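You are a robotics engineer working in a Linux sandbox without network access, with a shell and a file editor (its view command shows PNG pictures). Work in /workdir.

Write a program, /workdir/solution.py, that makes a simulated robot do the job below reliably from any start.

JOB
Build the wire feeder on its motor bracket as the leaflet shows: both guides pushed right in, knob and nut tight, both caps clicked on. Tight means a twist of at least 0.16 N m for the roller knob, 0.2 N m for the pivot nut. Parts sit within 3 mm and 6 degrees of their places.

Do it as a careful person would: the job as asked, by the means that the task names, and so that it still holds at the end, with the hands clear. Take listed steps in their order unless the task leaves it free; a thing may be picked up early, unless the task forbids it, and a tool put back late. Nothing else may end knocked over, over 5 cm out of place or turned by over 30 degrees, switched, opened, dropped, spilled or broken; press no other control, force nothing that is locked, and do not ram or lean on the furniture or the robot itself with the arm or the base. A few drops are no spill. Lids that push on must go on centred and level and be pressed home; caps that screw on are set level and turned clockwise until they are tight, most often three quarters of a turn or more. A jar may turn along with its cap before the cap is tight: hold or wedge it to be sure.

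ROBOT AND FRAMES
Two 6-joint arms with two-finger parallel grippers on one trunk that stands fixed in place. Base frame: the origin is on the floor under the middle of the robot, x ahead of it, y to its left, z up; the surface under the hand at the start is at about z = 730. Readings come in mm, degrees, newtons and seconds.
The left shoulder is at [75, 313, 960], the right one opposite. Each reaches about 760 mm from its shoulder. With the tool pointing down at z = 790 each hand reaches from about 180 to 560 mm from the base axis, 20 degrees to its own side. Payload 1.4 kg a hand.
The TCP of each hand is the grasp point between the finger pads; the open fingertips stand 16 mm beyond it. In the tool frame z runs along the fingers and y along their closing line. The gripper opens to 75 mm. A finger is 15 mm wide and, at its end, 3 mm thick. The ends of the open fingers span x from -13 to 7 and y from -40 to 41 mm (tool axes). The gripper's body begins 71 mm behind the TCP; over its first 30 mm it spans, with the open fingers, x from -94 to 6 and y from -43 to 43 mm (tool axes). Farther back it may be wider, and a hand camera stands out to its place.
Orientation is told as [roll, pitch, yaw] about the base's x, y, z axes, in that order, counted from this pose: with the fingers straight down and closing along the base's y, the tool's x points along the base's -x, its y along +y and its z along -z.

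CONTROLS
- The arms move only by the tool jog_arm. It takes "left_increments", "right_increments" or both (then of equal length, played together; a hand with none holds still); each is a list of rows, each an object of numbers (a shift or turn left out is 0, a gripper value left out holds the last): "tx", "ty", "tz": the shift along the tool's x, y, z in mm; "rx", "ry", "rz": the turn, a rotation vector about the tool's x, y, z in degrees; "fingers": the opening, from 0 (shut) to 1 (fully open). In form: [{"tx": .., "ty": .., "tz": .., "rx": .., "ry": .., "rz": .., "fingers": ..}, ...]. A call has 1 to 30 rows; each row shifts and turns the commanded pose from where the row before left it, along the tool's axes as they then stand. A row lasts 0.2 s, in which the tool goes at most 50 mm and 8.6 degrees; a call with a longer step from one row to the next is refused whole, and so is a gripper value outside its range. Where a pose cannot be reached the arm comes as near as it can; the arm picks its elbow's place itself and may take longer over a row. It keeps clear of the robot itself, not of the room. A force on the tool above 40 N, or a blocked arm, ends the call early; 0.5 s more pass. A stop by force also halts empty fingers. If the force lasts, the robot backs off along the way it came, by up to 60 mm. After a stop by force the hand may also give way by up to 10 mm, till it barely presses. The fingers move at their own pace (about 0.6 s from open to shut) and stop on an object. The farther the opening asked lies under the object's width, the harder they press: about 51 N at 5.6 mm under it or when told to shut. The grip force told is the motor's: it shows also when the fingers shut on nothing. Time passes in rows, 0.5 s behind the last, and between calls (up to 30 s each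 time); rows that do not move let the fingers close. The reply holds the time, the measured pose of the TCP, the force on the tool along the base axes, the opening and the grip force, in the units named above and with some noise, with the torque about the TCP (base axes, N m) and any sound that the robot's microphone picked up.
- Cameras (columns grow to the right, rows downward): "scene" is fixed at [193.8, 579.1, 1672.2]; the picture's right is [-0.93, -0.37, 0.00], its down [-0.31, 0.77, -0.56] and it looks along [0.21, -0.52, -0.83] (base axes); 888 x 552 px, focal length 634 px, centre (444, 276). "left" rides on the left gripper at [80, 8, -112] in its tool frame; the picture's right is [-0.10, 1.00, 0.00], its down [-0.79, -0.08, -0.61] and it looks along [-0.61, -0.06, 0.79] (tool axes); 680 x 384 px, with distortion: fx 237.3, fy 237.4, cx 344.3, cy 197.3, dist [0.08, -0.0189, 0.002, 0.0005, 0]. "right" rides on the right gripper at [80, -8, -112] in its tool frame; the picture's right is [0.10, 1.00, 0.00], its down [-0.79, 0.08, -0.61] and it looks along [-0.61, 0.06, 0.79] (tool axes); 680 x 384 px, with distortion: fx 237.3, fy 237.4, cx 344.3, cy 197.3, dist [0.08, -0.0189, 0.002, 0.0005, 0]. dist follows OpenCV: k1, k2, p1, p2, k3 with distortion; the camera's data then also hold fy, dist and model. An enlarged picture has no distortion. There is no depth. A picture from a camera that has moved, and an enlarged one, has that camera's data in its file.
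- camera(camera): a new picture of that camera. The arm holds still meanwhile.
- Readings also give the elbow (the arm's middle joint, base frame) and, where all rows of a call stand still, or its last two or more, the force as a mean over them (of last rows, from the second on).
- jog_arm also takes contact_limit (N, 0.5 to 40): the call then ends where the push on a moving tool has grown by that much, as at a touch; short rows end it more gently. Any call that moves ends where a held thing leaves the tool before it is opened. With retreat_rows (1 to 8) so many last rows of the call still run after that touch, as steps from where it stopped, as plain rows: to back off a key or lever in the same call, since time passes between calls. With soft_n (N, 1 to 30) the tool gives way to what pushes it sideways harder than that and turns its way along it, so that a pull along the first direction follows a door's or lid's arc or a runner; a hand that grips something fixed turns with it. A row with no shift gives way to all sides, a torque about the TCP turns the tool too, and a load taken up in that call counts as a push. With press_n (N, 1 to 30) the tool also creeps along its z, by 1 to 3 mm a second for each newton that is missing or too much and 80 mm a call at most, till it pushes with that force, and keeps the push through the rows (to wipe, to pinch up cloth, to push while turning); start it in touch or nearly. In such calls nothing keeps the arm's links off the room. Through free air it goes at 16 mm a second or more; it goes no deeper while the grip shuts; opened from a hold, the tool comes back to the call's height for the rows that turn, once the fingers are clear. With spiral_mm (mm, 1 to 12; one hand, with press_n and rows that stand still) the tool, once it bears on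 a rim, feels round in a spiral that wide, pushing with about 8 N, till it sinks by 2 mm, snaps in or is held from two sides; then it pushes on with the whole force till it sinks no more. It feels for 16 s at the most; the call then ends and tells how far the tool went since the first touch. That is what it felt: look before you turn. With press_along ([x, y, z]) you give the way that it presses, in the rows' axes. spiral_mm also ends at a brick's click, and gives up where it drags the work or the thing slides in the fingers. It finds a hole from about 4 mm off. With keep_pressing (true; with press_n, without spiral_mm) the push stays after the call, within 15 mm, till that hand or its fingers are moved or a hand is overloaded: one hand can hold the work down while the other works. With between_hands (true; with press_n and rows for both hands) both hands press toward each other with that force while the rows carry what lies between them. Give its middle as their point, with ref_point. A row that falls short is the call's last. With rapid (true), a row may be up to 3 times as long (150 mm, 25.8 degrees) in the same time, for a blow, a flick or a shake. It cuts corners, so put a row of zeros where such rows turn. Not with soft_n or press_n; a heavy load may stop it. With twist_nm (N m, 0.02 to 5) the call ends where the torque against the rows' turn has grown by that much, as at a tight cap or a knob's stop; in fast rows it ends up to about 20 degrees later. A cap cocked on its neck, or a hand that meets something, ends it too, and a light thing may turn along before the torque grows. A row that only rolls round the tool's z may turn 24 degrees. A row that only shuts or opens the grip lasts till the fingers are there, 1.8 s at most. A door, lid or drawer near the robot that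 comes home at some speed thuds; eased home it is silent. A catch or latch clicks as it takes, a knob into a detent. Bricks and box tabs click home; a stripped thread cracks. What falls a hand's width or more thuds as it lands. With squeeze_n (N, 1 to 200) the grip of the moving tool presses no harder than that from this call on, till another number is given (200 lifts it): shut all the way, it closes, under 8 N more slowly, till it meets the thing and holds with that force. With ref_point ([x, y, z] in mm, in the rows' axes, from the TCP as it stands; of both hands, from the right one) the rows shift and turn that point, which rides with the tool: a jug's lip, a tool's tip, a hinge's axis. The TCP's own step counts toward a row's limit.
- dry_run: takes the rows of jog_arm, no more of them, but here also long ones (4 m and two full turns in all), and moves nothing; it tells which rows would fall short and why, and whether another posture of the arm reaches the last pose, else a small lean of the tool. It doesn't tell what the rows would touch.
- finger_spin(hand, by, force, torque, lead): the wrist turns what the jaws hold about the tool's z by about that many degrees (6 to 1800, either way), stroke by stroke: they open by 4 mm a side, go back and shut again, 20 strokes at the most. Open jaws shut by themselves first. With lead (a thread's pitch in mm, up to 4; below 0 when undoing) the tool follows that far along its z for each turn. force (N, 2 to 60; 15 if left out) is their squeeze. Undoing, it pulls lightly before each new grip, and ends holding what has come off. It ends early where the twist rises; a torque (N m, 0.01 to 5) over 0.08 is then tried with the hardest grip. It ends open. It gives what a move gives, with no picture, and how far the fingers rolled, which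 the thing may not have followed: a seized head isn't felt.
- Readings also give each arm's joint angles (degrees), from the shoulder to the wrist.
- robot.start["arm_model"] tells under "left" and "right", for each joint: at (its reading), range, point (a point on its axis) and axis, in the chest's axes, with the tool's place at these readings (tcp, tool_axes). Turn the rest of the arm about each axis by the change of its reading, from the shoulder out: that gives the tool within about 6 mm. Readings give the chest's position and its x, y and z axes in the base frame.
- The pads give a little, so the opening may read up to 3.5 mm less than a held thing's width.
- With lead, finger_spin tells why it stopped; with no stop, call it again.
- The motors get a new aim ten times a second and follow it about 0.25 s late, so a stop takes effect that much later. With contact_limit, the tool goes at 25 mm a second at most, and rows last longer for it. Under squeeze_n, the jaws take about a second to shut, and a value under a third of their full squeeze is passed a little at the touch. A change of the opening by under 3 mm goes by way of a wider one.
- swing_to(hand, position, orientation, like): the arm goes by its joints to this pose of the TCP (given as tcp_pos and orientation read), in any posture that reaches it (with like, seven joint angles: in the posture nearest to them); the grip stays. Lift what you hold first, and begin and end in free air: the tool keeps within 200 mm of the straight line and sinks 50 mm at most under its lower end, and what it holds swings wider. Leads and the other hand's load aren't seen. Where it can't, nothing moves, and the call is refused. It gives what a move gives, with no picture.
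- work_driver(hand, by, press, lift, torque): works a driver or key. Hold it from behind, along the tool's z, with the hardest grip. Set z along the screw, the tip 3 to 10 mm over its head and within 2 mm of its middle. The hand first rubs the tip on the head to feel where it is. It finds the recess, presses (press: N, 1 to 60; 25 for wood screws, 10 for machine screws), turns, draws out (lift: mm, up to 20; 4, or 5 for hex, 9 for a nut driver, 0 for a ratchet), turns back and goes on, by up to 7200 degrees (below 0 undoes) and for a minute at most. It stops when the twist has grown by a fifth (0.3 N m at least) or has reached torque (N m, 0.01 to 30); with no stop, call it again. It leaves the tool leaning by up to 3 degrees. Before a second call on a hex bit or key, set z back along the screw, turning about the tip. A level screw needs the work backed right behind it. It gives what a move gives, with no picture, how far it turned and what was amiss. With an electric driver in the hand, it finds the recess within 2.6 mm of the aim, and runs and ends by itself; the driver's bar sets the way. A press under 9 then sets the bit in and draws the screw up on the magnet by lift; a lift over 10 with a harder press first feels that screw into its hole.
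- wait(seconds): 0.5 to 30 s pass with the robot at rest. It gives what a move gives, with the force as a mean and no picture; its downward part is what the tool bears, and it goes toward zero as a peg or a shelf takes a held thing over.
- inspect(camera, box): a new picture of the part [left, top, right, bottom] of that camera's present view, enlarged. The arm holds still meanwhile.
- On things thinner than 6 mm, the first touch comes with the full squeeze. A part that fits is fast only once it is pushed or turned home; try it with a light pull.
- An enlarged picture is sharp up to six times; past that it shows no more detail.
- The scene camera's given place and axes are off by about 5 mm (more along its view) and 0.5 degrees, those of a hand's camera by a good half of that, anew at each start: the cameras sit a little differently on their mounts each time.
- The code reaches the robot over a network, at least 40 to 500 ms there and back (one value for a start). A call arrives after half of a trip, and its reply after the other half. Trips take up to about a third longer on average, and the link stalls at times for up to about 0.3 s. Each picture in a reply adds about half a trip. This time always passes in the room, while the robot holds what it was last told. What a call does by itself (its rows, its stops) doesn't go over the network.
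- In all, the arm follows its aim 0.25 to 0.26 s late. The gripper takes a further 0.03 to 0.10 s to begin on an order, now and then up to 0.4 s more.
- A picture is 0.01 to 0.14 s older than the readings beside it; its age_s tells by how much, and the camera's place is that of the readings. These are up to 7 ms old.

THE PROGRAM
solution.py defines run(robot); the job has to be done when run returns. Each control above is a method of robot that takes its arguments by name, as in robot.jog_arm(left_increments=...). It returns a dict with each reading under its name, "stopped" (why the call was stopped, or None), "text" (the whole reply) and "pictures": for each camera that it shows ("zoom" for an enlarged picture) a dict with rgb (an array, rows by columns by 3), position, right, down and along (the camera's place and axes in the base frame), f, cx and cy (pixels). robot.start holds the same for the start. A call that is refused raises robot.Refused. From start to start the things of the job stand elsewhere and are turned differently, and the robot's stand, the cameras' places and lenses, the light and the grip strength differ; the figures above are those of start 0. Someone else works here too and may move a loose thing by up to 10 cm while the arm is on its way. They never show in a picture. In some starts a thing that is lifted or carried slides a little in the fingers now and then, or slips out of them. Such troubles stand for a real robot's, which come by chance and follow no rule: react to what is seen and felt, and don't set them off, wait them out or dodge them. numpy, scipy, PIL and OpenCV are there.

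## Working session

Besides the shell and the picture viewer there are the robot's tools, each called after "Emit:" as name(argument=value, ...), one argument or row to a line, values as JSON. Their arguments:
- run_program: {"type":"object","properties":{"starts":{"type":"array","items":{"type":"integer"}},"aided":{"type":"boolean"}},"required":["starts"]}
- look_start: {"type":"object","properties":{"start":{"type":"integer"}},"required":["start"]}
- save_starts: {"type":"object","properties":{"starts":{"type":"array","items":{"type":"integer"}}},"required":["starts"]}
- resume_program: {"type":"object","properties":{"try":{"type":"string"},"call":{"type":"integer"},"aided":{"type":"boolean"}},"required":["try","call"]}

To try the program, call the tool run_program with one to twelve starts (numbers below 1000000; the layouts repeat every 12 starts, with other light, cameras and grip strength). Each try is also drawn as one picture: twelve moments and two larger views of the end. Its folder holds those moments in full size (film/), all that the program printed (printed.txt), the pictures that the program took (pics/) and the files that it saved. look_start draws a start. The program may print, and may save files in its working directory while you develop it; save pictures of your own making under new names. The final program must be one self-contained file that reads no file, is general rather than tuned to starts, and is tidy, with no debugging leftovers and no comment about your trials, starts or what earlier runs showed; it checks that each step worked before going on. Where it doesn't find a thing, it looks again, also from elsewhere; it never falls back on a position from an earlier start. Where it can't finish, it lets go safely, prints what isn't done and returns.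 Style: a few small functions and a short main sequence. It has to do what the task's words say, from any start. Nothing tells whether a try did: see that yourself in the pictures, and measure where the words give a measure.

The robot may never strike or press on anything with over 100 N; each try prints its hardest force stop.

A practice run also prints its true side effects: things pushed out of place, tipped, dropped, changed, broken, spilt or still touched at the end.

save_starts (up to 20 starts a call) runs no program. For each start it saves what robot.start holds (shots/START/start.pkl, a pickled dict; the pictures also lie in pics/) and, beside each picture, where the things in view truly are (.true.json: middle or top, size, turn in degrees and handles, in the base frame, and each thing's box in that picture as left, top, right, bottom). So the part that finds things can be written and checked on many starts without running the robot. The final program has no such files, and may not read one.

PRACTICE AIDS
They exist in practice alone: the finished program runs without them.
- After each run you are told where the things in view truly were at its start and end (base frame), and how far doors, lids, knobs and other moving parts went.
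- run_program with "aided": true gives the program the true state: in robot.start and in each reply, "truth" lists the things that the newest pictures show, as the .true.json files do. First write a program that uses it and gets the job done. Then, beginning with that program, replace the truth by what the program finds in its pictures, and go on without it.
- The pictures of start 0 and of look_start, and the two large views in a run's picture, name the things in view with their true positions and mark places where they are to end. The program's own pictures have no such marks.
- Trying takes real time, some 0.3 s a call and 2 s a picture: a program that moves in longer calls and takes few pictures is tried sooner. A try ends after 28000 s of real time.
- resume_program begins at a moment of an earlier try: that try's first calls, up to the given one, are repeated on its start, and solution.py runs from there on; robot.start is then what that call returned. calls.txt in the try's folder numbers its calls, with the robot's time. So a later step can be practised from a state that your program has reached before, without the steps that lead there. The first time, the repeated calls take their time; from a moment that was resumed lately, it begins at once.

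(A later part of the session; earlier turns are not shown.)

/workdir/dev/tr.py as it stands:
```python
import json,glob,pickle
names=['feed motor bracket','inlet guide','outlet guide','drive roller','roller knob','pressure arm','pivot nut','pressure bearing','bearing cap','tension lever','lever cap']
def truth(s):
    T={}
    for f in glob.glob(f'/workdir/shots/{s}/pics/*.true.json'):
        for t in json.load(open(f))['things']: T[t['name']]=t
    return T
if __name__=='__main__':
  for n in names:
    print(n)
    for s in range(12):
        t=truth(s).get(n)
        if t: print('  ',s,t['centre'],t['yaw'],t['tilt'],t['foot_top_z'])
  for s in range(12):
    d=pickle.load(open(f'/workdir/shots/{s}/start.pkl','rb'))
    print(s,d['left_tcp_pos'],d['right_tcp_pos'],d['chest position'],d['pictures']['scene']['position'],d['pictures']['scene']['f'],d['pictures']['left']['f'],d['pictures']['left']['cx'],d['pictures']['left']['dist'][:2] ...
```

```bash
cd /workdir/dev && cat src/40_* src/50_*
```

```text
# ---------------------------------------------------------------------------------------------- the arms

DOWN = np.diag([-1.0, 1, -1, 1])
WRIST_TO_TCP = np.array([44, 0, 166.3])
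UPPER_ARM, FOREARM, FOREARM_BEND, WRIST_LINK = 264, np.hypot(245, 60), np.arctan2(60, 245), 74
PLATFORM_MIDDLE, PLATFORM_HALF_SIZE, PLATFORM_MARGIN = np.array([0, 0, 823]), np.array([130, 600, 29]), 43
HAND_CORNERS = np.array([(x, side * y, z) for side in (-1, 1)
                         for x, y, z in ((0, 46, 4), (88, 8, -127), (-90, 55, -68), (-54, 0, -205), (4, 54, -58))])
JOINT_RANGES = np.array([[-100, 100], [-60, 115], [22, 172], [-88, 88], [-88, 88], [-118, 118]])
JOINT_STIFFNESS = np.radians([80, 80, 80, 20, 10, 10])


def tool_pose(root, joints):
    """The tool's pose, for one set of joint angles or many, of the arm that stands at `root`."""
    heading, shoulder, elbow, wrist, lean, roll = np.radians(np.nan_to_num(joints)).reshape(-1, 6).T
    pitch = shoulder + elbow + wrist - np.pi
    reach = (20j + UPPER_ARM * np.exp(1j * shoulder) + FOREARM * np.exp(1j * (shoulder + elbow - FOREARM_BEND))
             - WRIST_LINK * np.exp(1j * pitch))
    poses = np.tile(HERE, (len(pitch), 1, 1))
    poses[:, :3, 3] = root + np.c_[reach.imag * np.cos(heading), reach.imag * np.sin(heading), reach.real]
    poses[:, :3, :3] = (Rotation.from_euler('ZYX', np.c_[heading, pitch, lean])
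                        * Rotation.from_rotvec(np.outer(roll, Z))).as_matrix()
    return (poses @ DOWN @ shift(WRIST_TO_TCP)).reshape(*np.shape(joints)[:-1], 4, 4)


def joints_for(root, poses):
    """The joint angles for one tool pose or many; NaN where a pose is out of reach."""
    wrist = poses[..., :3, 3] - poses[..., :3, :3] @ WRIST_TO_TCP - root
    heading = np.arctan2(wrist[..., 1], wrist[..., 0])
    cos, sin = np.cos(heading)[..., None], np.sin(heading)[..., None]
    axes = poses[..., :3, :3] * [-1, 1, -1]
    ahead, aside = cos * axes[..., 0, :] + sin * axes[..., 1, :], cos * axes[..., 1, :] - sin * axes[..., 0, :]
    pitch = np.arctan2(ahead[..., 2], axes[..., 2, 2])
    out = np.hypot(wrist[..., 0], wrist[..., 1]) - 20 + WRIST_LINK * np.sin(pitch)
    up = wrist[..., 2] + WRIST_LINK * np.cos(pitch)
    with np.errstate(invalid='ignore'):
        bend = np.arccos((out ** 2 + up ** 2 - UPPER_ARM ** 2 - FOREARM ** 2) / (2 * UPPER_ARM * FOREARM))
    shoulder = np.arctan2(out, up) - np.arctan2(FOREARM * np.sin(bend), UPPER_ARM + FOREARM * np.cos(bend))
    elbow = bend + FOREARM_BEND
    lean, roll = np.arcsin(np.clip(-aside[..., 2], -1, 1)), np.arctan2(aside[..., 0], aside[..., 1])
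    return np.degrees(np.stack([heading, shoulder, elbow, pitch - shoulder - elbow + np.pi, lean, roll], -1))


def camera_pose(data):
    pose = shift(data['position'])
    pose[:3, :3] = Rotation.from_matrix(np.transpose([data['right'], data['down'], data['along']])).as_matrix()
    return pose


class Hand:
    """An arm with its gripper and camera. Its poses and joints are the readings, corrected by `offsets`."""

    def __init__(self, robot, name):
        self.robot, self.name, self.side = robot, name, 1 if name == 'left' else -1
        self.root = self.told_root = np.array([60.0, 300 * self.side, 960])
        self.offsets = np.zeros(6)
        self.friction = np.array([0.22, 0.85, 0.35, 0.4, 0.35, 0.35])
        self.held = None            # the pose, in the tool's frame, of the part between the fingers
        self.source = None          # the tool's pose when it took that part up
        self.bulk = HAND_POINTS     # points all over the hand and that part
        self.heard_snap = False
        self.lens = robot.start['pictures'][name]
        self.note(robot.start)
        self.ordered = self.motors
        self.mount = inv(self.pose) @ camera_pose(self.lens)

    def note(self, reply):
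        told = {key: reply[f'{self.name}_{key}'] for key in ('tcp_pos', 'orientation', 'gripper_width')}
        axes = Rotation.from_euler('xyz', told['orientation'], degrees=True).as_rotvec(degrees=True)
        self.motors = joints_for(self.told_root, shift(told['tcp_pos']) @ turn(axes) @ DOWN)
        self.opening, self.reply = told['gripper_width'], reply
        self.heard_snap |= 'snap' in reply['text']

    @property
    def joints(self):
        return self.motors + self.offsets

    @property
    def pose(self):
        return tool_pose(self.root, self.joints)

    def leeway(self, poses):
        """What these tool poses leave to spare: degrees in the joints, or mm at the robot's own platform."""
        motors = joints_for(self.root, poses) - self.offsets
        corners = placed(tool_pose(self.told_root, motors), HAND_CORNERS)
        gap = norm(np.maximum(np.abs(corners - PLATFORM_MIDDLE) - PLATFORM_HALF_SIZE, 0), axis=-1).min(-1)
        spare = np.minimum(motors - JOINT_RANGES[:, 0], JOINT_RANGES[:, 1] - motors).min(-1)
        return np.nan_to_num(np.minimum(spare, gap - PLATFORM_MARGIN), nan=-90)

    def send(self, orders):
        """Leads the motors' aim through these joint angles, in as many rows as that takes."""
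        aims = [self.ordered]
        for order in orders:
            step = to_step(inv(tool_pose(self.told_root, aims[-1])) @ tool_pose(self.told_root, order))
            aims += list(np.linspace(aims[-1], order, 2 + int(max(norm(step[:3]) / 46, norm(step[3:]) / 8.2)))[1:])
        for first in range(0, len(aims) - 1, 30):
            batch = aims[first:first + 31]
            steps = [to_step(inv(a) @ b) for a, b in itertools.pairwise(tool_pose(self.told_root, aim) for aim in batch)]
            rows = [dict(zip(('tx', 'ty', 'tz', 'rx', 'ry', 'rz'), step.tolist())) for step in steps]
            self.ordered = batch[-1]
            self.jog(rows)

    def jog(self, rows, **options):
        self.note(self.robot.jog_arm(**{f'{self.name}_increments': rows}, **options))
        if self.reply['stopped']:
            self.ordered = self.motors
            raise Trouble(self.reply['stopped'])

    def drive(self, path, force=None):
        """Follows a path of joint angles, aiming ahead by what friction and the wanted force take.

        Moves through free air (with no force given) refine what is known of the friction and of the motors' aim.
        """
        ways = np.clip(np.diff([self.joints, *path], axis=0) * len(path) / 0.1, -1, 1)
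        orders = path - self.offsets + ways * self.friction
        if force is not None:
            nudged = tool_pose(self.root, path[-1] + np.eye(6)) - tool_pose(self.root, path[-1])
            orders += np.degrees(nudged[:, :3, 3]) @ force / 1000 / JOINT_STIFFNESS
        self.send(orders)
        if force is None:
            short = path[-1] - self.joints
            if norm((tool_pose(self.root, path[-1]) - self.pose)[:3, 3]) > 20:
                log('short', short)
                self.relax()
                raise Trouble(f'something is in the way of the {self.name} hand')
            self.ordered = self.ordered - 0.45 * short
            self.friction = np.clip(self.friction + 0.1 * short.clip(-0.5, 0.5) * ways[-1], 0.1, 1.5)

    def follow(self, poses, force=None):
        poses = np.array(poses)
        within = self.leeway(poses) > -2
        if not within[-1]:
            raise Trouble(f'the {self.name} hand cannot reach that far')
        self.drive(joints_for(self.root, poses[within]), force)

    def move(self, pose, pace=25, force=None):
        """Goes straight to a pose, by `pace` mm a row."""
        start = self.pose
        step = to_step(inv(start) @ pose)
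        shares = np.linspace(0, 1, 2 + int(max(norm(step[:3]) / pace, norm(step[3:]) / 6)))[1:]
        self.follow([start @ from_step(share * step) for share in shares], force)

    def home_in(self, pose):
        """Goes the last few mm to a pose, and again till the readings agree with it."""
        for _ in range(4):
            self.move(pose, pace=5)
            log('at grip', to_step(inv(pose) @ self.pose))
            if norm((self.pose - pose)[:3, 3] * [0.7, 0.7, 1]) < 1.2:
                break

    def raised(self, pose, height=TABLE):
        """A pose above this one with the whole hand over `height`, leant and shifted as the arm's reach demands."""
        pose = shift(0, 0, max(0, height - carry(pose, self.bulk)[:, 2].min())) @ pose
        if self.leeway(pose) > 0:
            return pose
        inward = unit((self.root - pose[:3, 3]) * [1, 1, 0])
        options = np.array([shift(back * way) @ about(pose[:3, 3], turn(np.cross(Z, way), lean)) @ pose
                            for back in (0, 20, 40, 80) for lean in (0, 4, 8, 14, 22, 32, 45) for way in (inward, X)])
        return options[np.argmax(np.minimum(self.leeway(options), 0))]

    def travel(self, pose, height=TABLE + 125):
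        """Goes to a pose by way of the given height: straight up, across by the joints, and straight down."""
        up, down = self.raised(self.pose, height), self.raised(pose, height)
        ends = joints_for(self.root, np.array([self.pose, up, down, pose]))
        across = np.linspace(ends[1], ends[2], 2 + int(norm(ends[2] - ends[1]) / 8))
        across = [self.raised(tool_pose(self.root, joints), height - 5) for joints in across]
        rise, descent = ([low @ from_step(share * to_step(inv(low) @ high)) for share in (0.08, 0.3, 0.65)]
                         if norm(high - low) > 5 else [] for low, high in ((self.pose, up), (pose, down)))
        self.follow(rise + across + descent[::-1] + [pose])

    def lift(self, by):
        self.move(self.raised(shift(by * Z) @ self.pose), pace=12)

    def open_to(self, width):
        self.jog([{'fingers': float(np.clip(width / 75, 0, 1))}])

    def shut(self, squeeze=200):
        self.jog([{'fingers': 0}], squeeze_n=squeeze)

    def relax(self):
        """Takes the push off whatever the tool bears on."""
        self.send([self.motors])

    def let_go(self):
        self.relax()
        self.held, self.bulk = None, HAND_POINTS
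        self.open_to(self.opening + 10)

    def snap(self, points, margin):
        """A picture that shows these points and `margin` mm round them, as large as it can."""
        camera, lens = self.pose @ self.mount, self.lens
        seen = carry(inv(camera), points)
        seen = np.vstack([seen + margin * side for side in (X, -X, Y, -Y)])
        rays = np.clip(seen / np.maximum(seen[:, 2:], 1), [-1.3, -0.8, 1], [1.3, 0.8, 1])
        matrix = np.array([[lens['f'], 0, lens['cx']], [0, lens['fy'], lens['cy']], [0, 0, 1]])
        pixels = cv2.projectPoints(rays, np.zeros(3), np.zeros(3), matrix, np.array(lens['dist']))[0][:, 0]
        whole = np.array(lens['rgb'].shape[1::-1])
        half = whole / 2 * np.clip(np.max(np.ptp(pixels, axis=0) / whole), 1 / 6, 1)
        middle = np.clip((pixels.min(0) + pixels.max(0)) / 2, half, whole - half)
        reply = self.robot.inspect(camera=self.name, box=[*(middle - half).tolist(), *(middle + half).tolist()])
        return Picture(reply['pictures']['zoom'], camera, fingers_shape(self.opening).at(self.pose))


def finger_points(section, spacing, opening, stroke=0):
    """Points over both faces of both fingers between one cross-section and the next, as they open by `stroke`."""
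    low, high = finger_sections(opening)[section:section + 2] + np.outer([0, 0.5, 0, 0.5], stroke * Y)
    rows = np.linspace(low, high, 1 + int(abs(high[0, 2] - low[0, 2]) / spacing))
    points = np.vstack([np.linspace(row[:2], row[2:], 2 + int(np.ptp(row[:, 0]) / spacing)).reshape(-1, 3) for row in rows])
    return np.vstack([points, points * [1, -1, 1]])


BODY_POINTS = np.vstack([finger_points(1, 19, 20, 25), list(itertools.product((-94, -44, 6), (-45, 0, 45), (-71, -100))),
                         list(itertools.product((74, 102), (-22, 22), (-108, -134)))])
HAND_POINTS = np.vstack([BODY_POINTS, [(0, -40, 16), (0, 40, 16)]])
SIGHT_POINTS = np.linspace((10, 0, -2), (50, 0, -65), 9)
# ---------------------------------------------------------------------------------------------- the bench

PLATE = np.array([(x, y, z) for x in (-55, 55) for y in (-58, 58) for z in (66, 85)], float)


class Bench:
    """What is known of the work: the hands, the bracket with all that is on it, and the loose parts."""

    def __init__(self, robot):
        self.hands = [Hand(robot, 'left'), Hand(robot, 'right')]
        self.busy = self.hands[0]
        self.parts, self.mounted = leaflet(), []
        self.bare_bracket, self.bracket = bracket_shape(), None
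        self.ground = Ground()

    def assembly(self, but=None):
        return self.bare_bracket + joined(part.shape.plain().at(part.seat) for part in self.mounted if part is not but)

    def loose(self):
        return [part for part in self.parts if part not in self.mounted]

    def obstacles(self, but=None):
        loose = [part.shape.plain().at(part.pose) for part in self.loose() if part.pose is not None and part is not but]
        return joined([self.assembly().plain().at(self.bracket), *loose])

    def make_way_for(self, hand):
        self.busy = hand
        for other in self.hands:
            if other is not hand:
                park(other)


def park(hand):
    place = shift(230, 440 * hand.side, 960) @ turn(Z, 40 * hand.side) @ DOWN
    if norm(hand.pose[:3, 3] - place[:3, 3]) > 30:
        hand.travel(place)


def calibrate_mount(hand):
    """Finds where the camera sits on the hand, from how it sees the open fingers."""
    edges = finger_edges(hand.opening)
    picture = hand.snap(carry(hand.pose, edges.edges[:, 0]), 5)
    picture.cover = Shape()
    guesses = [hand.pose @ shift(x, 0, -x) for x in (0, -3, 3)]
    tool, quality = best_fit(edges, guesses, picture, 10, (6, 6, 6, 0.001, 0.001, 0.001))
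    log('mount', hand.name, to_step(inv(hand.pose) @ tool), quality)
    if quality > 0.4:
        hand.mount = inv(tool) @ picture.camera


def spot_bracket(shape, picture):
    """The bracket's likeliest pose in a wide picture, and how well it fits there."""
    scale = picture.scale_on_table()
    dark = (colour_map(picture, Shape()) == GREY) & (picture.rgb.mean(2) < 110)
    near, far = (cv2.blur(dark.astype(np.float32), (int(span * scale),) * 2) for span in (130, 260))
    score, best = near - 0.7 * far, (HERE, 0.0)
    for _ in range(3):
        pixel = cv2.minMaxLoc(score)[3]
        cv2.circle(score, pixel, int(60 * scale), -1, -1)
        place = picture.on_level(np.array(pixel), TABLE + 35) - 35 * Z
        guesses = [shift(place) @ turn(Z, heading) for heading in range(0, 360, 5)]
        fit = best_fit(shape, guesses, picture, 45, (15, 15, 15, 5, 5, 5), grain=2.5, tries=6)
        best = max(best, fit, key=lambda fit: fit[1])
        if best[1] > 0.55:
            break
    return best


def find_bracket(bench):
    for ahead, hand in itertools.product((340, 270, 420), bench.hands):
        bench.make_way_for(hand)
        hand.travel(hand.raised(shift(ahead, 80 * hand.side, 950) @ turn(Y, -15) @ DOWN, TABLE + 165), TABLE + 165)
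        area = [(ahead + x, y * hand.side, TABLE + 50) for x in (-60, 260) for y in (-220, 200)]
        pose, quality = spot_bracket(bench.assembly(), hand.snap(area, 0))
        log('spot', pose[:3, 3], quality)
        if quality > 0.45:
            bench.bracket = pose
            return
    raise Trouble('the bracket is not to be found')


def see_bracket(bench, hand, cover=Shape(), slack=6):
    """Finds the bracket near where it was, and else further off."""
    best = HERE, 0.0
    for slack, headings in ((slack, [0]), (max(slack, 40), range(-21, 22, 3))):
        picture = hand.snap(carry(bench.bracket, PLATE), slack)
        guesses = [bench.bracket @ turn(Z, heading) for heading in headings]
        fit = best_fit(bench.assembly(), guesses, picture, slack, (9, 9, 9, 3, 3, 3), cover, grain=1 + slack / 40)
        best = max(best, fit, key=lambda fit: fit[1])
        if best[1] > 0.55:
            break
    pose, quality = best
    log('bracket', hand.name, to_step(inv(bench.bracket) @ pose), quality)
    if quality < 0.38:
        raise Trouble('the bracket is not where it was')
    bench.bracket = pose
    for part in bench.mounted:
        if not part.round:
            see_swing(bench, part, picture, cover)


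def swing_of(part):
    """How far the arm or the lever stands turned on its post, counterclockwise."""
    return to_step(inv(part.home) @ part.seat)[5]


def see_swing(bench, part, picture, cover):
    """Finds how the arm or the lever sits on its post, and moves the seats on it along."""
    cover = cover + bench.assembly(but=part).at(bench.bracket)
    guesses = [bench.bracket @ part.home @ turn(Z, angle) for angle in [swing_of(part), *np.arange(-9, 5, 1.5)]]
    pose, quality = best_fit(part.shape, guesses, picture, 1, (1, 1, 1, 0.5, 0.5, 3), cover)
    log('swing', part.name, to_step(inv(bench.bracket @ part.home) @ pose), quality)
    if quality > 0.35:
        for other in bench.parts:
            if other is part or other.rides == part.name:
                other.seat = inv(bench.bracket) @ pose @ inv(part.home) @ other.home


def bracket_views(hand, bracket, count):
    """Tool poses from which the camera sees the bracket, in postures as unlike each other as can be."""
    top = carry(bracket, 70 * Z)
    heading = np.degrees(np.arctan2(top[1] - 300 * hand.side, top[0] - 60))
    poses = np.array([shift(top) @ turn(Z, heading) @ turn(Y, -lean) @ turn(X, aside) @ turn(Z, roll) @ DOWN @ shift(back)
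                      for lean in (0, 15, -15, 30) for aside in (0, -15, 15) for roll in (0, -80, 80)
                      for back in ((-20, 0, -95), (90, 0, -110))])
    poses = poses[(hand.leeway(poses) > 8) & [carry(pose, HAND_POINTS)[:, 2].min() > TABLE + 125 for pose in poses]]
    joints, chosen = joints_for(hand.root, poses) * [2, 2, 1, 1, 2, 1], [0]
    while len(chosen) < count:
        chosen.append(norm(joints[:, None] - joints[chosen], axis=2).min(1).argmax())
    return poses[[0] + sorted(chosen[1:], key=lambda k: joints[k, 5])]


def fit_offsets(bench, sightings):
    """Finds the arms' offsets with which all sightings agree on one level bracket, and the tips stay near their readings."""
    def level(place):
        return shift(place[0], place[1], TABLE) @ turn(Z, place[2])

    def misfits(values):
        errors = dict(zip(bench.hands, values[3:].reshape(2, 9)))
        gaps = [error / [15, 8, 6, 1, 1, 1, 4, 3, 4] for error in errors.values()]
        for hand, motors, seen in sightings:
            tool = tool_pose(hand.told_root + errors[hand][:3], motors + errors[hand][3:])
            gaps.append(to_step(inv(level(values) @ shift(70 * Z)) @ tool @ seen @ shift(70 * Z)) * [1, 1, 1, 3, 3, 3])
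            gaps.append((tool - tool_pose(hand.told_root, motors))[:3, 3] / 25)
        return np.concatenate(gaps)

    heading = np.degrees(np.arctan2(bench.bracket[1, 0], bench.bracket[0, 0]))
    found = least_squares(misfits, np.r_[bench.bracket[:2, 3], heading, np.zeros(18)], loss='soft_l1', f_scale=2)
    bench.bracket = level(found.x)
    for hand, error in zip(bench.hands, found.x[3:].reshape(2, 9)):
        hand.root, hand.offsets = hand.told_root + error[:3], error[3:]
    log('offsets', found.x, found.fun[18:].reshape(-1, 9)[:, :6].std(0))


def calibrate(bench):
    sightings = []
    for hand in bench.hands:
        bench.make_way_for(hand)
        for view in bracket_views(hand, bench.bracket, 6):
            first = all(other is not hand for other, *_ in sightings)
            hand.travel(hand.raised(view, TABLE + 165) if first else view)
            if first:
                calibrate_mount(hand)
            see_bracket(bench, hand, slack=45 if first else 20)
            sightings.append((hand, hand.motors, inv(hand.pose) @ bench.bracket))
            fit_offsets(bench, sightings)
```

```bash
cd /workdir/dev && cat src/55_* src/60_*
```

```text
# ---------------------------------------------------------------------------------------------- finding the parts

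DOUBTFUL, SURE = 0.2, 0.45


def identify(bench, hand, suspects, place, floor):
    """Looks closely at a blob and notes the suspect that fits it best, unless that fitted better elsewhere."""
    cover, best = bench.assembly().at(bench.bracket), (None, None, DOUBTFUL)
    for large in (False, True):
        group = [part for part in suspects if (part.size > 70) == large]
        if group and best[2] < 0.55:
            picture = hand.snap([place], 95 if large else 38)
            colours = colour_map(picture, cover)
            fits = [(part, *recognise(part, picture, colours, cover, place, floor=floor)) for part in group]
            log('blob', place, [(part.name, round(float(sure), 2)) for part, _, sure in fits])
            best = max(best, *fits, key=lambda fit: fit[2])
    part, pose, sure = best
    if part and sure > part.sure:
        part.pose, part.sure = pose, sure


def search(bench, hand, area, crowding):
    """Maps an area of the table and looks in it for the parts that are not surely known."""
    picture = hand.snap(area, 0)
    colours = colour_map(picture, bench.assembly().at(bench.bracket))
    bench.ground.learn(picture, colours)
    for colour, place, _ in blobs(picture, colours, crowding):
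        suspects = [part for part in bench.loose() if part.colour == colour]
        known = joined(part.shape.plain().at(part.pose) for part in bench.loose() if part.sure > SURE)
        on_table = bench.ground.under(place, bench.ground.unseen) < 22
        if on_table and known.distance(place, 20) > 12 and any(part.sure < SURE for part in suspects):
            identify(bench, hand, suspects, place, TABLE + 5)


def survey(bench, wanted=None, crowding=0.6):
    """Searches the whole table, or till the wanted part is found."""
    for hand in bench.hands[::-1]:
        bench.make_way_for(hand)
        hand.open_to(75)
        for ahead, lean, near, far in ((230, 0, 150, 350), (380, 5, 320, 520), (490, 18, 480, 690)):
            hand.travel(hand.raised(shift(ahead, 240 * hand.side, 945) @ turn(Y, -lean) @ DOWN, TABLE))
            for span in ((-50, 270), (230, 550)):
                search(bench, hand, [(x, y * hand.side, TABLE + 10) for x in (near, far) for y in span], crowding)
                if wanted and wanted.sure > SURE:
                    return


def viewpoints(bench, place, distance):
    """Hands and tool poses from which a place can be seen: the nearer hand first, and each from several sides."""
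    for hand in sorted(bench.hands, key=lambda hand: norm(place - hand.root)):
        heading = np.degrees(np.arctan2(*(place - hand.root)[1::-1]))
        for roll in (0, 75, -75):
            poses = np.array([shift(place) @ turn(Z, heading) @ turn(Y, -lean) @ turn(Z, roll) @ shift(distance * Z) @ DOWN
                              for lean in (0, 15, 30, 40)])
            for pose in poses[hand.leeway(poses) > 3][:1]:
                yield hand, hand.raised(pose, TABLE + 125)


def find_again(bench, part):
    """Looks for a part round where it was last, from several sides, and then all over the table."""
    if part.pose is not None:
        place = carry(part.pose, part.middle) * [1, 1, 0] + TABLE * Z
        for hand, pose in itertools.islice(viewpoints(bench, place, 200), 4):
            bench.make_way_for(hand)
            hand.travel(pose)
            hand.open_to(75)
            search(bench, hand, place + 130 * spokes(8), 0.7)
            if part.sure:
                return
    survey(bench, part, crowding=1.1)
    if not part.sure:
        raise Trouble(f'the {part.name} is not to be found')


def see_loose(bench, hand, part):
    """Measures a loose part anew from close by, with the ground round it."""
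    picture = hand.snap(carry(part.pose, part.corners), 20)
    cover = bench.obstacles(but=part)
    colours = colour_map(picture, cover)
    bench.ground.learn(picture, colours)
    pose, sure = recognise(part, picture, colours, cover, carry(part.pose, part.mark), [part.pose])
    log('loose', part.name, pose[:3, 3], pose[:3, 2], 'moved', pose[:3, 3] - part.pose[:3, 3], sure)
    if sure < max(DOUBTFUL, part.sure / 2):
        part.sure = 0
        raise Trouble(f'the {part.name} is not where it was')
    part.pose, part.sure = pose, sure


def see_held(hand, part, cover=Shape(), on_post=False):
    """Measures how the part sits between the fingers: near where it is thought to be, and else further off."""
    if hand.opening < part.width - 5:
        raise Trouble(f'the {part.name} has slipped out')
    frame = hand.pose @ spun(hand.held, Y)
    spin = inv(frame) @ hand.pose @ hand.held
    best = frame, 0.4 if on_post else 0.0
    for slack, tilts, spins, trust in ((4, (0, -6, 6), [0], 1.0), (10, range(-60, 61, 6), range(-24, 25, 3), 0.8)):
        picture = hand.snap(carry(frame @ spin, part.corners), slack + 2)
        guesses = [hand.pose @ about(11 * Z, turn(Y, tilt)) @ inv(hand.pose) @ frame @ turn(Z, angle)
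                   for tilt in tilts for angle in ([0] if part.round else spins)]
        doubt = (4, 1, 4, 1.5, 5, 0.001 if part.round else 5)
        pose, quality = best_fit(part.shape.at(spin), guesses, picture, slack, doubt, cover)
        best = max(best, (pose, trust * quality), key=lambda fit: fit[1])
        log('held', part.name, (inv(hand.pose) @ pose)[:3, 3], to_step(inv(frame) @ pose), quality)
        if on_post or best[1] > 0.5:
            break
    if best[1] < 0.25:
        raise Trouble(f'the {part.name} is not to be seen between the fingers')
    hand.held = inv(hand.pose) @ best[0] @ spin
    hand.bulk = np.vstack([HAND_POINTS, carry(hand.held, part.corners)])


def see_on_post(bench, hand, part, heights):
    """How high over its seat the part sits on its post, looked for near these heights; None if it is not seen there."""
    see_bracket(bench, hand, part.shape.at(bench.bracket @ part.seat @ shift(heights[0] * Z)))
    seat = bench.bracket @ part.seat
    guesses = np.array([seat @ shift(height * Z) @ turn(Z, angle)
                        for height in heights for angle in ([0] if part.round else range(-9, 7, 3))])
    picture = hand.snap(np.vstack(placed(guesses, part.corners)), 6)
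    doubt = (0.7, 0.7, 3, 2, 2, 0.001 if part.round else 4)
    pose, quality = best_fit(part.shape, guesses, picture, 2, doubt, bench.assembly().at(bench.bracket))
    off = to_step(inv(seat) @ pose)
    log('seated', part.name, off, quality)
    return off[2] if quality > 0.42 and norm(off[:2]) < 3 and norm(off[3:5]) < 5 + off[2] else None


def height_on_post(bench, part):
    """The same for a part that was let go or lost near its seat, looked for from several sides if need be."""
    seat = bench.bracket @ part.seat
    if part.sure or part.pose is None or norm((part.pose - seat)[:3, 3]) > part.travel + 25:
        return None
    heights, views = np.arange(0, part.travel, 2.5), viewpoints(bench, seat[:3, 3], 80)
    for hand, pose in [(bench.busy, None), *itertools.islice(views, 3)]:
        if pose is not None:
            bench.make_way_for(hand)
            hand.travel(pose)
            hand.open_to(60)
        if norm((hand.pose - seat)[:3, 3]) < 100 and (height := see_on_post(bench, hand, part, heights)) is not None:
            return height
    return None
# ---------------------------------------------------------------------------------------------- choosing grips

SPINS = np.array([turn(Z, spin) for spin in range(0, 360, 15)])
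STOPOVER_COST = 14


@functools.cache
def grips(part):
    """Tool poses in the part's frame, by spin about its z and by tilt and place of the pads, and their costs.

    A grip costs the more, the shorter the line that the pads hold.
    """
    poses = np.array([shift(point) @ turn(Y, tilt) @ DOWN @ shift(0, 0, -depth) for tilt in np.arange(-180, 180, 7.5)
                      for point in np.linspace(*part.grip, 5)[1:-1] for depth in (11, 13)])
    x, _, z, _ = np.moveaxis(inv(poses) @ np.c_[np.linspace(*part.grip, 20), np.ones(20)].T, -2, 0)
    held = np.clip(np.minimum(np.minimum(16 - z, 6 - x), (x - z + 21) * 0.7) / 4, 0, 1).mean(-1)
    tools = SPINS[:, None] @ poses
    points = np.vstack([finger_points(0, 4, part.width + 3, 8), BODY_POINTS])
    free = [part.shape.distance(placed(row, points), 2).min(-1) > 1 for row in (tools[:1] if part.round else tools)]
    return tools, np.where(free, 1.5 / (held + 0.01), np.inf)


def reach_costs(hand, tools, opening, stroke, clearance):
    """What it costs to have the tool at each of these poses; infinite where it is out of reach or hits something."""
    costs = np.full(tools.shape[:-2], np.inf)
    able = (tools[..., 2, 2] < -0.55) & (np.abs(tools[..., 2, 1]) < 0.3)
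    able[able] = hand.leeway(tools[able]) > 4
    tools = tools[able]
    total = (np.degrees(np.arccos(-tools[:, 2, 2].clip(-1, 1))) / 25) ** 2 + (tools[:, 2, 1] / 0.15) ** 2
    total += 15 / hand.leeway(tools) + (60 / joints_for(hand.root, tools)[:, 2]) ** 3
    for points, least, ample in ((finger_points(0, 5, opening, stroke), 0.7, 5), (BODY_POINTS, 3, 15), (SIGHT_POINTS, 0, 5)):
        gap = clearance(placed(tools, points), ample).min(-1).clip(0)
        total += np.where(gap < least, np.inf, 6 * (1 - gap / ample) ** 2)
    costs[able] = total
    return costs


def table_costs(bench, hand, part, pose, tools, obstacles):
    """What each grip costs where the part lies on the table in this pose. The map is too rough to rule one out."""
    corners, tools = carry(pose, part.corners), pose @ tools
    floor, table = corners[:, 2].min(), np.min(corners[:, 2] - bench.ground.under(corners, bench.ground.boards))
    costs = reach_costs(hand, tools, part.width, 12,
                        lambda points, limit: np.minimum(obstacles.distance(points, limit), 2 * (points[..., 2] - floor)))
    able = np.isfinite(costs)
    points = placed(tools[able], np.vstack([finger_points(0, 8, part.width + 8, 8), BODY_POINTS]))
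    sunk = table + bench.ground.under(points, bench.ground.tops) - points[..., 2]
    costs[able] += 4 * np.clip(sunk.max(-1), 0, 8)
    return costs


def ways_up(part):
    """How the part can sit on its seat: as it is and, if it fits either way up, turned over."""
    return [HERE, shift(part.height * Z) @ turn(X, 180)][:2 if part.height else 1]


def seat_costs(bench, hand, part, tools):
    """What each grip costs on each of the part's seats, which the hand must also be able to come up to."""
    poses = np.array([bench.bracket @ part.seat @ way_up @ tools for way_up in ways_up(part)])
    before = shift(bench.bracket[:3, :3] @ part.seat[:3, 2] * (part.travel + 10) + 5 * Z) @ poses
    costs = reach_costs(hand, poses, part.width, 6, bench.assembly().at(bench.bracket).distance)
    return np.where(hand.leeway(before) > 2, costs, np.inf)


def any_spin(part, costs):
    return costs.min(0, keepdims=True) if part.round else costs


def free_spots(bench):
    """The roomiest places on the table to the left, in the middle and to the right, within easy reach."""
    ground = bench.ground
    for aside in (200, 0, -200):
        merit = np.minimum(ground.room, 70) - norm((ground.places[..., :2] - [370, aside]) / [25, 30], axis=2) ** 2
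        cell = np.unravel_index(merit.argmax(), merit.shape)
        if ground.room[cell] > 25:
            yield np.array([*ground.places[cell][:2], TABLE + ground.filled[cell]])


class Routes:
    """The ways in which a part can get to its seat: in one grip, or laid down and taken anew in between."""

    def __init__(self, bench, part):
        self.bench, self.part = bench, part
        self.tools, self.holds = grips(part)
        self.direct = np.array([any_spin(part, seat_costs(bench, hand, part, self.tools).min(0)) for hand in bench.hands])

    def resting_places(self):
        """Groups of poses on free spots: first one at rest, then those from which the part topples into it."""
        part, ground, obstacles = self.part, self.bench.ground, self.bench.obstacles(but=self.part)
        headings = range(0, 360, 60 if part.size < 40 else 30)
        for spot, rest, heading in itertools.product(free_spots(self.bench), resting_turns(part), headings):
            leans = (0, -20, 20) if part.size < 40 and rest[2, 2] > -0.9 else [0]
            poses = [laid(part, turn(Z, heading) @ turn(Y, lean) @ rest, spot) for lean in leans]
            corners = carry(poses[0], part.corners)
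            level = np.all(ground.under(corners, ground.filled) == spot[2] - TABLE)
            if level and ground.under(corners, ground.room).min() > 8 and obstacles.distance(corners, 12).min() > 10:
                yield poses

    def stopovers(self):
        """Poses in which the part may be let go, the cost of the way on from each, and that from each grip."""
        bench, part = self.bench, self.part
        groups, obstacles = list(self.resting_places()), bench.obstacles(but=part)
        if not groups:
            raise Trouble(f'there is no room to lay the {part.name} down')
        poses, sizes = np.vstack(groups), [len(group) for group in groups]
        at_rest = np.repeat(np.cumsum(sizes) - sizes, sizes)
        costs = np.array([[any_spin(part, table_costs(bench, hand, part, pose, self.tools, obstacles))
                           for hand in bench.hands] for pose in poses])
        onward = self.direct
        for _ in range(4):
            remaining = (costs + self.holds + onward).min((1, 2, 3))[at_rest] + STOPOVER_COST
            onward = np.minimum(self.direct, (costs.T + remaining).T.min(0))
        return poses, remaining, onward

    def first_grip(self, *favoured):
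        """The hand and the grip that begin the cheapest way. What has been tried before costs more."""
        bench, part = self.bench, self.part
        if part.round:
            part.pose = spun(part.pose, np.cross(Z, part.pose[:3, 2]))
        costs = np.array([table_costs(bench, hand, part, part.pose, self.tools, bench.obstacles(but=part)) + self.holds
                          for hand in bench.hands])
        for hand, tool, weight in part.tried + list(favoured):
            unlike = norm((part.pose @ self.tools - tool) * [1, 1, 1, 0.005], axis=(-2, -1))
            costs[bench.hands.index(hand)] += weight * np.maximum(1 - unlike, 0)
        totals = costs + self.direct
        if totals.min() > costs.min() + 4 + STOPOVER_COST:
            totals = costs + self.stopovers[2]
        which, *grip = np.unravel_index(totals.argmin(), totals.shape)
        log('plan', part.name, totals.min(), 'direct', (costs + self.direct).min(), 'here', costs.min(), which, 'spin', grip[0] * 15, 'tilt', grip[1] // 6 * 7.5 - 180, grip[1] % 6)
        if np.isinf(totals.min()):
            part.sure = 0
            raise Trouble(f'neither hand can take the {part.name} as it lies')
        return bench.hands[which], self.tools[tuple(grip)]

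    def best_seat(self, hand):
        """The pose on its seat to which the held part is best brought, and what that costs."""
        spins = SPINS if self.part.round else SPINS[:1]
        costs = seat_costs(self.bench, hand, self.part, spins @ inv(hand.held))
        if self.part.torque:
            costs += 2 * sum(np.isinf(np.roll(costs, steps, 1)) for steps in range(1, 9))
        way_up, spin = np.unravel_index(costs.argmin(), costs.shape)
        return ways_up(self.part)[way_up] @ spins[spin], costs.min()

    def best_stopover(self, hand):
        """The tool's pose in which the held part is best laid down."""
        poses, remaining, _ = self.stopovers
        spins, obstacles = SPINS if self.part.round else SPINS[:1], self.bench.obstacles(but=self.part)
        costs = np.array([table_costs(self.bench, hand, self.part, pose, spins @ inv(hand.held) @ shift(-2 * Z), obstacles)
                          for pose in poses]) + np.minimum(remaining, 200)[:, None]
        if np.isinf(costs.min()):
            raise Trouble(f'the {self.part.name} cannot be laid down as it is held')
        which, spin = np.unravel_index(costs.argmin(), costs.shape)
        log('stopover', poses[which][:3, 3], poses[which][:3, 2], costs.min(), remaining[which])
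        return poses[which] @ spins[spin] @ inv(hand.held)
```

```bash
cd /workdir/dev && cat src/70_* src/80_* src/90_*; cat dbg.py lg
```

```text
# ---------------------------------------------------------------------------------------------- handling the parts

SEARCH = np.array([(0, 0), (0.8, 0), (-0.8, 0), (1.6, 0), (-1.6, 0), (0, 1), (0, -1), (2.5, 0), (-2.5, 0)])


def hover_over(bench, part, routes):
    """Brings a hand over the part, looking and choosing anew till the choice holds. Returns the hand and its grip."""
    hand, grip = routes.first_grip()
    for stubborn in (4, 8, 16, 32):
        chosen, tool = hand, part.pose @ grip
        bench.make_way_for(hand)
        hand.travel(hand.raised(shift(65 * Z) @ tool))
        hand.open_to(part.width + 12)
        see_loose(bench, hand, part)
        hand, grip = routes.first_grip((hand, tool, -stubborn))
        if hand is chosen and norm(to_step(inv(tool) @ part.pose @ grip)) < 30:
            return hand, grip
    raise Trouble(f'the {part.name} looks different from every side')


def close_on(hand, part):
    """Shuts the fingers on the part that lies between them, which centres it and sets it square to them."""
    held = inv(hand.pose) @ part.pose
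    hand.shut()
    log('closed', hand.opening, hand.reply[hand.name + '_gripper_force'])
    if not -4 < hand.opening - part.width < 1.5:
        hand.open_to(part.width + 12)
        raise Trouble(f'the fingers missed the {part.name}')
    middle = np.mean(part.grip, 0)
    hand.held = aimed(shift(-carry(held, middle) * Y) @ held @ shift(middle), Z, held[:3, 2] * [1, 0, 1]) @ shift(-middle)
    part.sure = 0


def pick(bench, hand, part, grip):
    """Takes up the part that the hand hovers over."""
    tool = part.pose @ grip
    part.tried.append((hand, tool, 5))
    hand.move(hand.raised(shift(25 * Z) @ tool), pace=12)
    picture = hand.snap(carry(part.pose, part.corners), 8)
    pose, quality = settle(part, part.pose, picture, 5, bench.obstacles(but=part))
    change = carry(pose, np.mean(part.grip, 0)) - carry(part.pose, np.mean(part.grip, 0))
    log('near', change, quality)
    if quality < 0.3 or norm(change) > 8:
        raise Trouble(f'the {part.name} has moved')
    hand.move(shift(change + 5 * Z) @ tool, pace=6)
    hand.home_in(shift(change) @ tool)
    part.pose, hand.source = pose, shift(change) @ tool
    close_on(hand, part)
    hand.lift(35)
    see_held(hand, part)


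def release(hand, part):
    part.pose = hand.pose @ hand.held
    hand.let_go()
    hand.lift(28)


def lay_down(hand, part, tool):
    hand.travel(hand.raised(shift(12 * Z) @ tool))
    hand.move(shift(-3 * Z) @ tool, pace=3, force=np.zeros(3))
    release(hand, part)


def free_hand(bench, part):
    """Ends a hold that came to nothing: a part that is well on its post stays there, another goes back to its place."""
    hand, seat = bench.busy, bench.bracket @ part.seat
    if hand.held is not None:
        *aside, height = carry(inv(seat) @ hand.pose @ hand.held, np.mean(part.grip, 0)) - np.mean(part.grip, 0)
        if hand.opening < part.width - 5 or norm(aside) < 4 and -5 < height < part.travel / 2 + 2.5:
            release(hand, part)
        else:
            if norm(aside) < 25 and -5 < height < part.travel + 8:
                hand.move(shift(seat[:3, 2] * (part.travel + 10 - height)) @ hand.pose, pace=3, force=np.zeros(3))
            lay_down(hand, part, hand.source)


def off_seat(bench, hand, part, goal, on_post):
    """How far the held part's leading end is beside its seat's axis, and how high over its seat."""
    see_bracket(bench, hand, part.shape.at(hand.pose @ hand.held))
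    see_held(hand, part, bench.assembly().at(bench.bracket), on_post)
    nose = part.corners[:, 2].min() * Z
    off = inv(bench.bracket @ part.seat) @ hand.pose @ hand.held @ inv(goal)
    *aside, height = carry(off, nose) - nose
    log('off', np.array(aside), height, to_step(off)[3:], hand.reply[hand.name + '_force'])
    if on_post and (angle_between(off[:3, 2], Z) > 10 or angle_between(bench.bracket[:3, 2], Z) > 5):
        raise Trouble(f'the {part.name} sits askew')
    return np.array(aside), height


def insert(bench, hand, part, goal):
    """Feeds the held part onto its seat, looking after each step. Where it sticks, it backs off and tries beside that."""
    home = 7.5 if part.torque else 3 if part.clicks else 0.8
    last, stuck, misses = np.inf, 0, 0
    for _ in range(80):
        aside, height = off_seat(bench, hand, part, goal, last < part.travel - 3)
        stuck = stuck + 1 if abs(last - height) < 1 and height < part.travel + 3 else 0
        last, seat = height, bench.bracket @ part.seat
        if stuck > (0 if height < home else 1 if height < 2 else 9):
            return
        beside = SEARCH[misses] @ (inv(seat) @ spun(seat, hand.pose[:3, 1]))[:2, :2].T
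        force = seat[:3, :3] @ [*np.clip(0.5 * stuck * (beside - aside), -2, 2), -(1.2 + 0.8 * seat[2, 2]) * stuck]
        step = 5 if height < part.travel + 6 else height - part.travel - 3
        if stuck > 3:
            step, force, last = -3, np.zeros(3), height + 9
            misses += 1 if height > part.travel - 3 else 3
        elif part.travel + 1 < height < part.travel + 6 and norm(aside - beside) > 1.5:
            step, last = height - part.travel - 2.5, np.inf
        target = seat @ shift(*beside, max(height - step, -1.5)) @ goal @ inv(hand.held)
        hand.move(target, pace=2.5, force=force if min(height, height - step) < part.travel + 2 else None)
        if misses >= len(SEARCH):
            break
    raise Trouble(f'the {part.name} does not go on')


def press(bench, hand, part, goal):
    """Presses a cap harder and harder; tells whether it was heard to snap on, or else is seen to be right down."""
    for force in range(6, 28, 3):
        if not hand.heard_snap:
            hand.move(hand.pose, force=-force * Z)
            log('press', force)
    return hand.heard_snap or off_seat(bench, hand, part, goal, True)[1] < 0.8


def put_on(bench, hand, part, goal):
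    """Brings the held part home, or starts it on its thread, and lets it go."""
    hand.heard_snap = False
    insert(bench, hand, part, goal)
    if part.clicks:
        part.fast = press(bench, hand, part, goal)
    if part.torque:
        hand.follow(swing(bench, hand, part, hand.pose, -1), force=-2 * Z)
    release(hand, part)


def fetch(bench, part):
    """Takes the loose part, and either puts it on or lays it down so that it can be taken better."""
    if not part.sure:
        find_again(bench, part)
    routes = Routes(bench, part)
    hand, grip = hover_over(bench, part, routes)
    pick(bench, hand, part, grip)
    goal, cost = routes.best_seat(hand)
    log('seat cost', cost)
    if np.isinf(cost):
        lay_down(hand, part, routes.best_stopover(hand))
    else:
        hand.travel(bench.bracket @ part.seat @ shift((part.travel + 10) * Z) @ goal @ inv(hand.held))
        put_on(bench, hand, part, goal)


def reach_for(bench, hand, part, grip, height):
    """Brings the open fingers over a part that is on its post."""
    bench.make_way_for(hand)
    hand.travel(hand.raised(shift(25 * Z) @ bench.bracket @ part.seat @ shift(height * Z) @ grip))
    hand.open_to(part.width + 12)


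def straddle(bench, hand, part, grip, height):
    """Sets the open fingers round a part that is on its post; returns its height as it is seen now."""
    height = see_on_post(bench, hand, part, [height])
    if height is None:
        raise Trouble(f'the {part.name} is not to be seen on its post')
    part.pose = bench.bracket @ part.seat @ shift(height * Z)
    hand.home_in(part.pose @ grip)
    return height


def post_grip(bench, part):
    """The hand and the grip with which the part is best held on its post, and can be turned there the farthest."""
    tools, holds = grips(part)
    costs = np.array([seat_costs(bench, hand, part, tools)[0] for hand in bench.hands]) + holds
    merits = np.sum(1 / (costs + 5), 1) if part.torque else -costs.min(1)
    which, grip = np.unravel_index(merits.argmax(), merits.shape)
    return bench.hands[which], tools[costs[which, :, grip].argmin(), grip]


def push_home(bench, part, height):
    """Grips a part anew that is on its post but not home, and brings it there."""
    hand, grip = post_grip(bench, part)
    reach_for(bench, hand, part, grip, height)
    straddle(bench, hand, part, grip, height)
    close_on(hand, part)
    put_on(bench, hand, part, HERE)
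# ---------------------------------------------------------------------------------------------- the knob and the nut

def swing(bench, hand, part, tool, way):
    """The tool poses, 7.5 degrees apart, through which the hand can turn about the part's seat from this one."""
    axis = bench.bracket @ part.seat
    poses = np.array([axis @ turn(Z, way * angle) @ inv(axis) @ tool for angle in np.arange(0, 230, 7.5)])
    obstacles = bench.assembly().at(bench.bracket)
    free = np.isfinite(reach_costs(hand, shift(3 * Z) @ poses, part.width, 8, obstacles.distance))
    return poses[:1 + np.argmin(np.r_[free[1:], False])]


def twist(hand):
    """The clockwise twist of the tool beyond the wrist's friction, from the told torque and the last joint's lag."""
    lag = (hand.motors - hand.ordered)[5]
    return (hand.reply[f'{hand.name}_torque'][2] + lag * JOINT_STIFFNESS[5]) / 2 - 0.1


def wind_up(bench, part, height, way):
    """Brings a hand over the part, turned as far as it goes against the given way. Returns the hand and its grip."""
    hand, grip = post_grip(bench, part)
    seat = bench.bracket @ part.seat
    grip = inv(seat) @ swing(bench, hand, part, seat @ grip, -way)[-1]
    reach_for(bench, hand, part, grip, height)
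    return hand, grip


def tighten(hand, part, stroke):
    """Makes a stroke step by step; tells whether the part resisted with well over its torque."""
    excess = []
    for pose in stroke[1:]:
        hand.follow([pose], force=-Z)
        excess.append(max(0, twist(hand) - part.torque))
        log('tighten', twist(hand), hand.reply[f'{hand.name}_torque'][2], hand.opening, hand.pose[2, 3] - pose[2, 3])
        if hand.opening < part.width - 4:
            break
        if sum(excess[-6:]) > 0.4:
            return True
    return False


def screw(bench, part, height):
    """Runs a part that sits on its thread down, stroke by stroke, and tightens it."""
    hand, grip = wind_up(bench, part, height, -1)
    stiff = False
    for _ in range(30):
        height = straddle(bench, hand, part, grip, height)
        stroke = swing(bench, hand, part, hand.pose, -1)
        if height > 1.8 and not stiff:
            hand.shut(25)
            hand.follow(stroke, force=-2 * Z)
            stiff = twist(hand) > part.torque
            log('stroke', len(stroke), twist(hand), hand.opening)
        else:
            hand.shut()
            part.fast = tighten(hand, part, stroke)
        hand.relax()
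        hand.open_to(part.width + 12)
        if part.fast:
            return hand.lift(28)
        hand.follow(stroke[norm(stroke - hand.pose, axis=1)[:, 1].argmin()::-1])
    raise Trouble(f'the {part.name} does not get tight')


def undo(bench, part, height):
    """Loosens a tight part by one stroke."""
    hand, grip = wind_up(bench, part, height, 1)
    straddle(bench, hand, part, grip, height)
    close_on(hand, part)
    part.fast = False
    hand.follow(swing(bench, hand, part, hand.pose, 1)[:8], force=np.zeros(3))
    release(hand, part)


def straighten(bench, arm):
    """Swings the pressure arm to where the bearing and the lever have room, by closing the fingers on its fork."""
    tips = np.array([shift(92, 0, 21) @ spin @ turn(Y, tilt) @ DOWN @ shift(-16 * Z)
                     for spin in SPINS[::12] for tilt in range(-45, 46, 15)])
    obstacles = bench.assembly(but=arm).at(bench.bracket)
    costs = [reach_costs(hand, bench.bracket @ arm.home @ tips, 14, 34, obstacles.distance) for hand in bench.hands]
    which, tip = np.unravel_index(np.argmin(costs), np.shape(costs))
    hand = bench.hands[which]
    bench.make_way_for(hand)
    hand.travel(shift(25 * Z) @ bench.bracket @ arm.home @ tips[tip])
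    for _ in range(6):
        hand.open_to(48)
        see_bracket(bench, hand)
        log('straighten', swing_of(arm))
        if abs(swing_of(arm)) < 0.8:
            return hand.lift(25)
        hand.home_in(bench.bracket @ arm.home @ tips[tip])
        hand.shut(7)
    hand.open_to(48)
    raise Trouble(f'the {arm.name} does not swing back')
# ---------------------------------------------------------------------------------------------- the job

def advance(bench, part):
    """Looks how far the part has got and takes the next step with it; tells whether it is mounted as it should be."""
    free_hand(bench, part)
    height = height_on_post(bench, part)
    swung = [other for other in bench.mounted if other.name == part.clamps and abs(swing_of(other)) > 1.2 + 0.4 * part.fast]
    if height is None and part.fast:
        raise Trouble(f'the {part.name} is not to be seen on its post')
    if height is None:
        fetch(bench, part)
    elif part.torque and part.fast and (swung or height > 2.5):
        undo(bench, part, height)
    elif swung:
        straighten(bench, *swung)
    elif part.torque and not part.fast:
        screw(bench, part, height)
    elif height > (2.5 if part.fast else 1.5) or part.clicks and not part.fast:
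        push_home(bench, part, height)
    else:
        return True
    return False


def persist(step, *arguments, tries=4):
    """Repeats a step until it neither reports trouble nor asks to go on; tells whether it came to that."""
    for _ in range(tries):
        try:
            checkpoint(getattr(arguments[-1], 'name', ''), arguments[0])
            if step(*arguments) is not False:
                return True
        except Trouble as trouble:
            log('TROUBLE', trouble)
            print(f'Trying again: {trouble}.')
    return False


def mount(bench, part):
    if part in bench.mounted:
        bench.mounted.remove(part)
        part.pose = bench.bracket @ part.seat
    if not persist(advance, bench, part, tries=25):
        persist(free_hand, bench, part)
        return False
    bench.mounted.append(part)
    return True


def run(robot):
    bench = Bench(robot)
    guides = bench.parts[:2]    # nothing holds them in, so they are looked at once more at the end
    if all(persist(step, bench) for step in (find_bracket, calibrate, survey)):
        for part in bench.parts + guides:
            if not mount(bench, part):
                break
    persist(park, bench.busy)
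    missing = [part.name for part in bench.loose()]
    print(f'Not done: {", ".join(missing)}.' if missing else 'The wire feeder is built.')
"""dev harness: logging, overlays, checkpoints"""
import os;os.environ["OPENBLAS_NUM_THREADS"]="1"
import sys,pickle,time,glob,json,importlib.util,shutil,gzip
import numpy as np,cv2
cv2.setNumThreads(1)
np.set_printoptions(precision=2,suppress=True,linewidth=200)
import sol
from sol import *
import tr
S=dict(calls=0,time=0,out=None)
def log(*a):
    if S['out'] is None: S['out']=open('o.txt','w')
    print(f"[{S['calls']}]",*[f'{x:.2f}' if isinstance(x,(float,np.floating)) else x for x in a],file=S['out'],flush=True)
sol.log=log
class Rob:
    def __init__(s,r): s.r=r;s.start=r.start;s.Refused=r.Refused
    def __getattr__(s,n):
        if n.startswith('_') or n=='r': raise AttributeError(n)
        def f(**k):
            S['calls']+=1;r=getattr(s.r,n)(**k);S['time']=r.get('time',S['time'])
            if n=='jog_arm' and extra(r): log('SAID',extra(r))
            return r
        return f
    def __getstate__(s): return {}
def draw(pic,shape,pose,cover=Shape(),k=1,im=None,col=(0,255,0)):
    if im is None: im=cv2.resize(pic.rgb.astype(np.uint8),None,fx=k,fy=k,interpolation=cv2.INTER_CUBIC)
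    C=inv(pic.camera)
    for u in (visible_edges(shape,C@pose,pic,(cover+pic.cover).at(C))[1]+.5)*k-.5:
        cv2.circle(im,tuple(np.round(u*16).astype(int)),8,col,-1,cv2.LINE_AA,4)
    return im
def spy():
    orig=sol.best_fit;os.makedirs('fit',exist_ok=True)
    def best_fit(shape,guesses,picture,slack,doubt,cover=Shape(),*a,**k):
        T,q=orig(shape,guesses,picture,slack,doubt,cover,*a,**k)
        n=f"fit/{S['calls']:04d}"
        if q>S.get(n,-1):
            S[n]=q;im=draw(picture,shape,T,cover);cv2.putText(im,f'{q:.2f}',(5,35),0,.6,(255,255,0),1);cv2.imwrite(n+'.jpg',im[...,::-1])
            pickle.dump(dict(guesses=np.array(guesses)[:12],camera=picture.camera,focal=picture.focal,centre=picture.centre,slack=slack,doubt=doubt,T=T,q=q,cover=(cover+picture.cover).plain()),open(n+'.pkl','wb'))
        return T,q
    sol.best_fit=best_fit
    jog=sol.Hand.jog;J=open('jog.txt','w')
    def j(s,rows,**o):
        a=s.motors
        try: return jog(s,rows,**o)
        finally: print(json.dumps([S['calls'],s.name,S['time'],len(rows),*[np.round(x,3).tolist() for x in(a,s.ordered,s.motors)],s.opening,s.reply[s.name+'_force'],s.reply[s.name+'_torque'],extra(s.reply)]),file=J,flush=True)
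    sol.Hand.jog=j
def extra(r): return [l for l in r['text'].split('\n') if not l.startswith(('time','left','right','chest'))]
def start_no(): return int(os.getcwd().split('start')[-1].split('_')[0])
def checkpoint(tag,*state):
    if not isinstance(state[0],Bench): return
    pickle.dump(state,gzip.open(f"ck_{S['calls']}.pkl",'wb',1));log('CHECKPOINT',tag,'t',S['time'],'cpu',time.process_time())
sol.checkpoint=checkpoint
sol.print=lambda *a:None if a[0].startswith("Trying") else (log(*a),print(*a))
def restore(robot,run,call,ck=None):
    old=pickle.load(gzip.open(f'/workdir/runs/{run}/ck_{ck or call}.pkl','rb'));S['calls']=call;b=old[0]
    b.bare_bracket=bracket_shape();names=[p.name for p in b.mounted];new=leaflet()
    for p,q in zip(b.parts,new):
        q.pose,q.sure,q.fast,q.tried=p.pose,p.sure,p.fast,getattr(p,'tried',[])
        if hasattr(p,'home'): q.seat=p.seat@inv(p.home)@q.home
    b.parts=new;b.mounted=[p for p in new if p.name in names]
    for h in b.hands:
        h.robot=robot;h.note(robot.start)
        for l in open(f'/workdir/runs/{run}/jog.txt'):
            j=json.loads(l)
            if j[0]<=call and j[1]==h.name: h.ordered=np.array(j[5])
    return b
def truth(robot,hand,*names):
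    T={t['name']:t for t in robot.camera(camera=hand.name)['truth']}
    return [(n,T[n]['centre'],T[n]['yaw']) for n in names if n in T]
def true_pose(part,t):
    W=shift(t['centre'])@turn(Z,t['yaw']);c=part.shape.corners();c=(c.max(0)+c.min(0))/2
    if 'guide' in part.name: return W@turn(Z,0 if 'outlet' in part.name else 180)@turn(Y,-84)@shift(-c)
    if part.name=='tension lever': return W@turn(Z,90)@turn(Y,-4)@shift(-c)
    return W@shift(-c)
def cheat(bench):
    T=tr.truth(start_no()%12);t=T['feed motor bracket'];bench.bracket=shift(*t['centre'][:2],730)@turn(Z,t['yaw'])
    for p in bench.parts: p.pose=true_pose(p,T[p.name])
def guarded(f):
    def run(robot):
        import traceback
        spy()
        try: f(Rob(robot))
        except Exception: log(traceback.format_exc()[-1500:])
        log('END t',S['time'],'cpu',time.process_time())
    return run
#!/bin/bash
# brief log
grep -v '\] offsets\|\] bracket\|\] held\|\] mount\|\] off \|\] blob\|\] near\|\] at grip\|\] closed\|\] seat cost\|\] swing' "$1/o.txt" | cut -c1-${2:-170}
```

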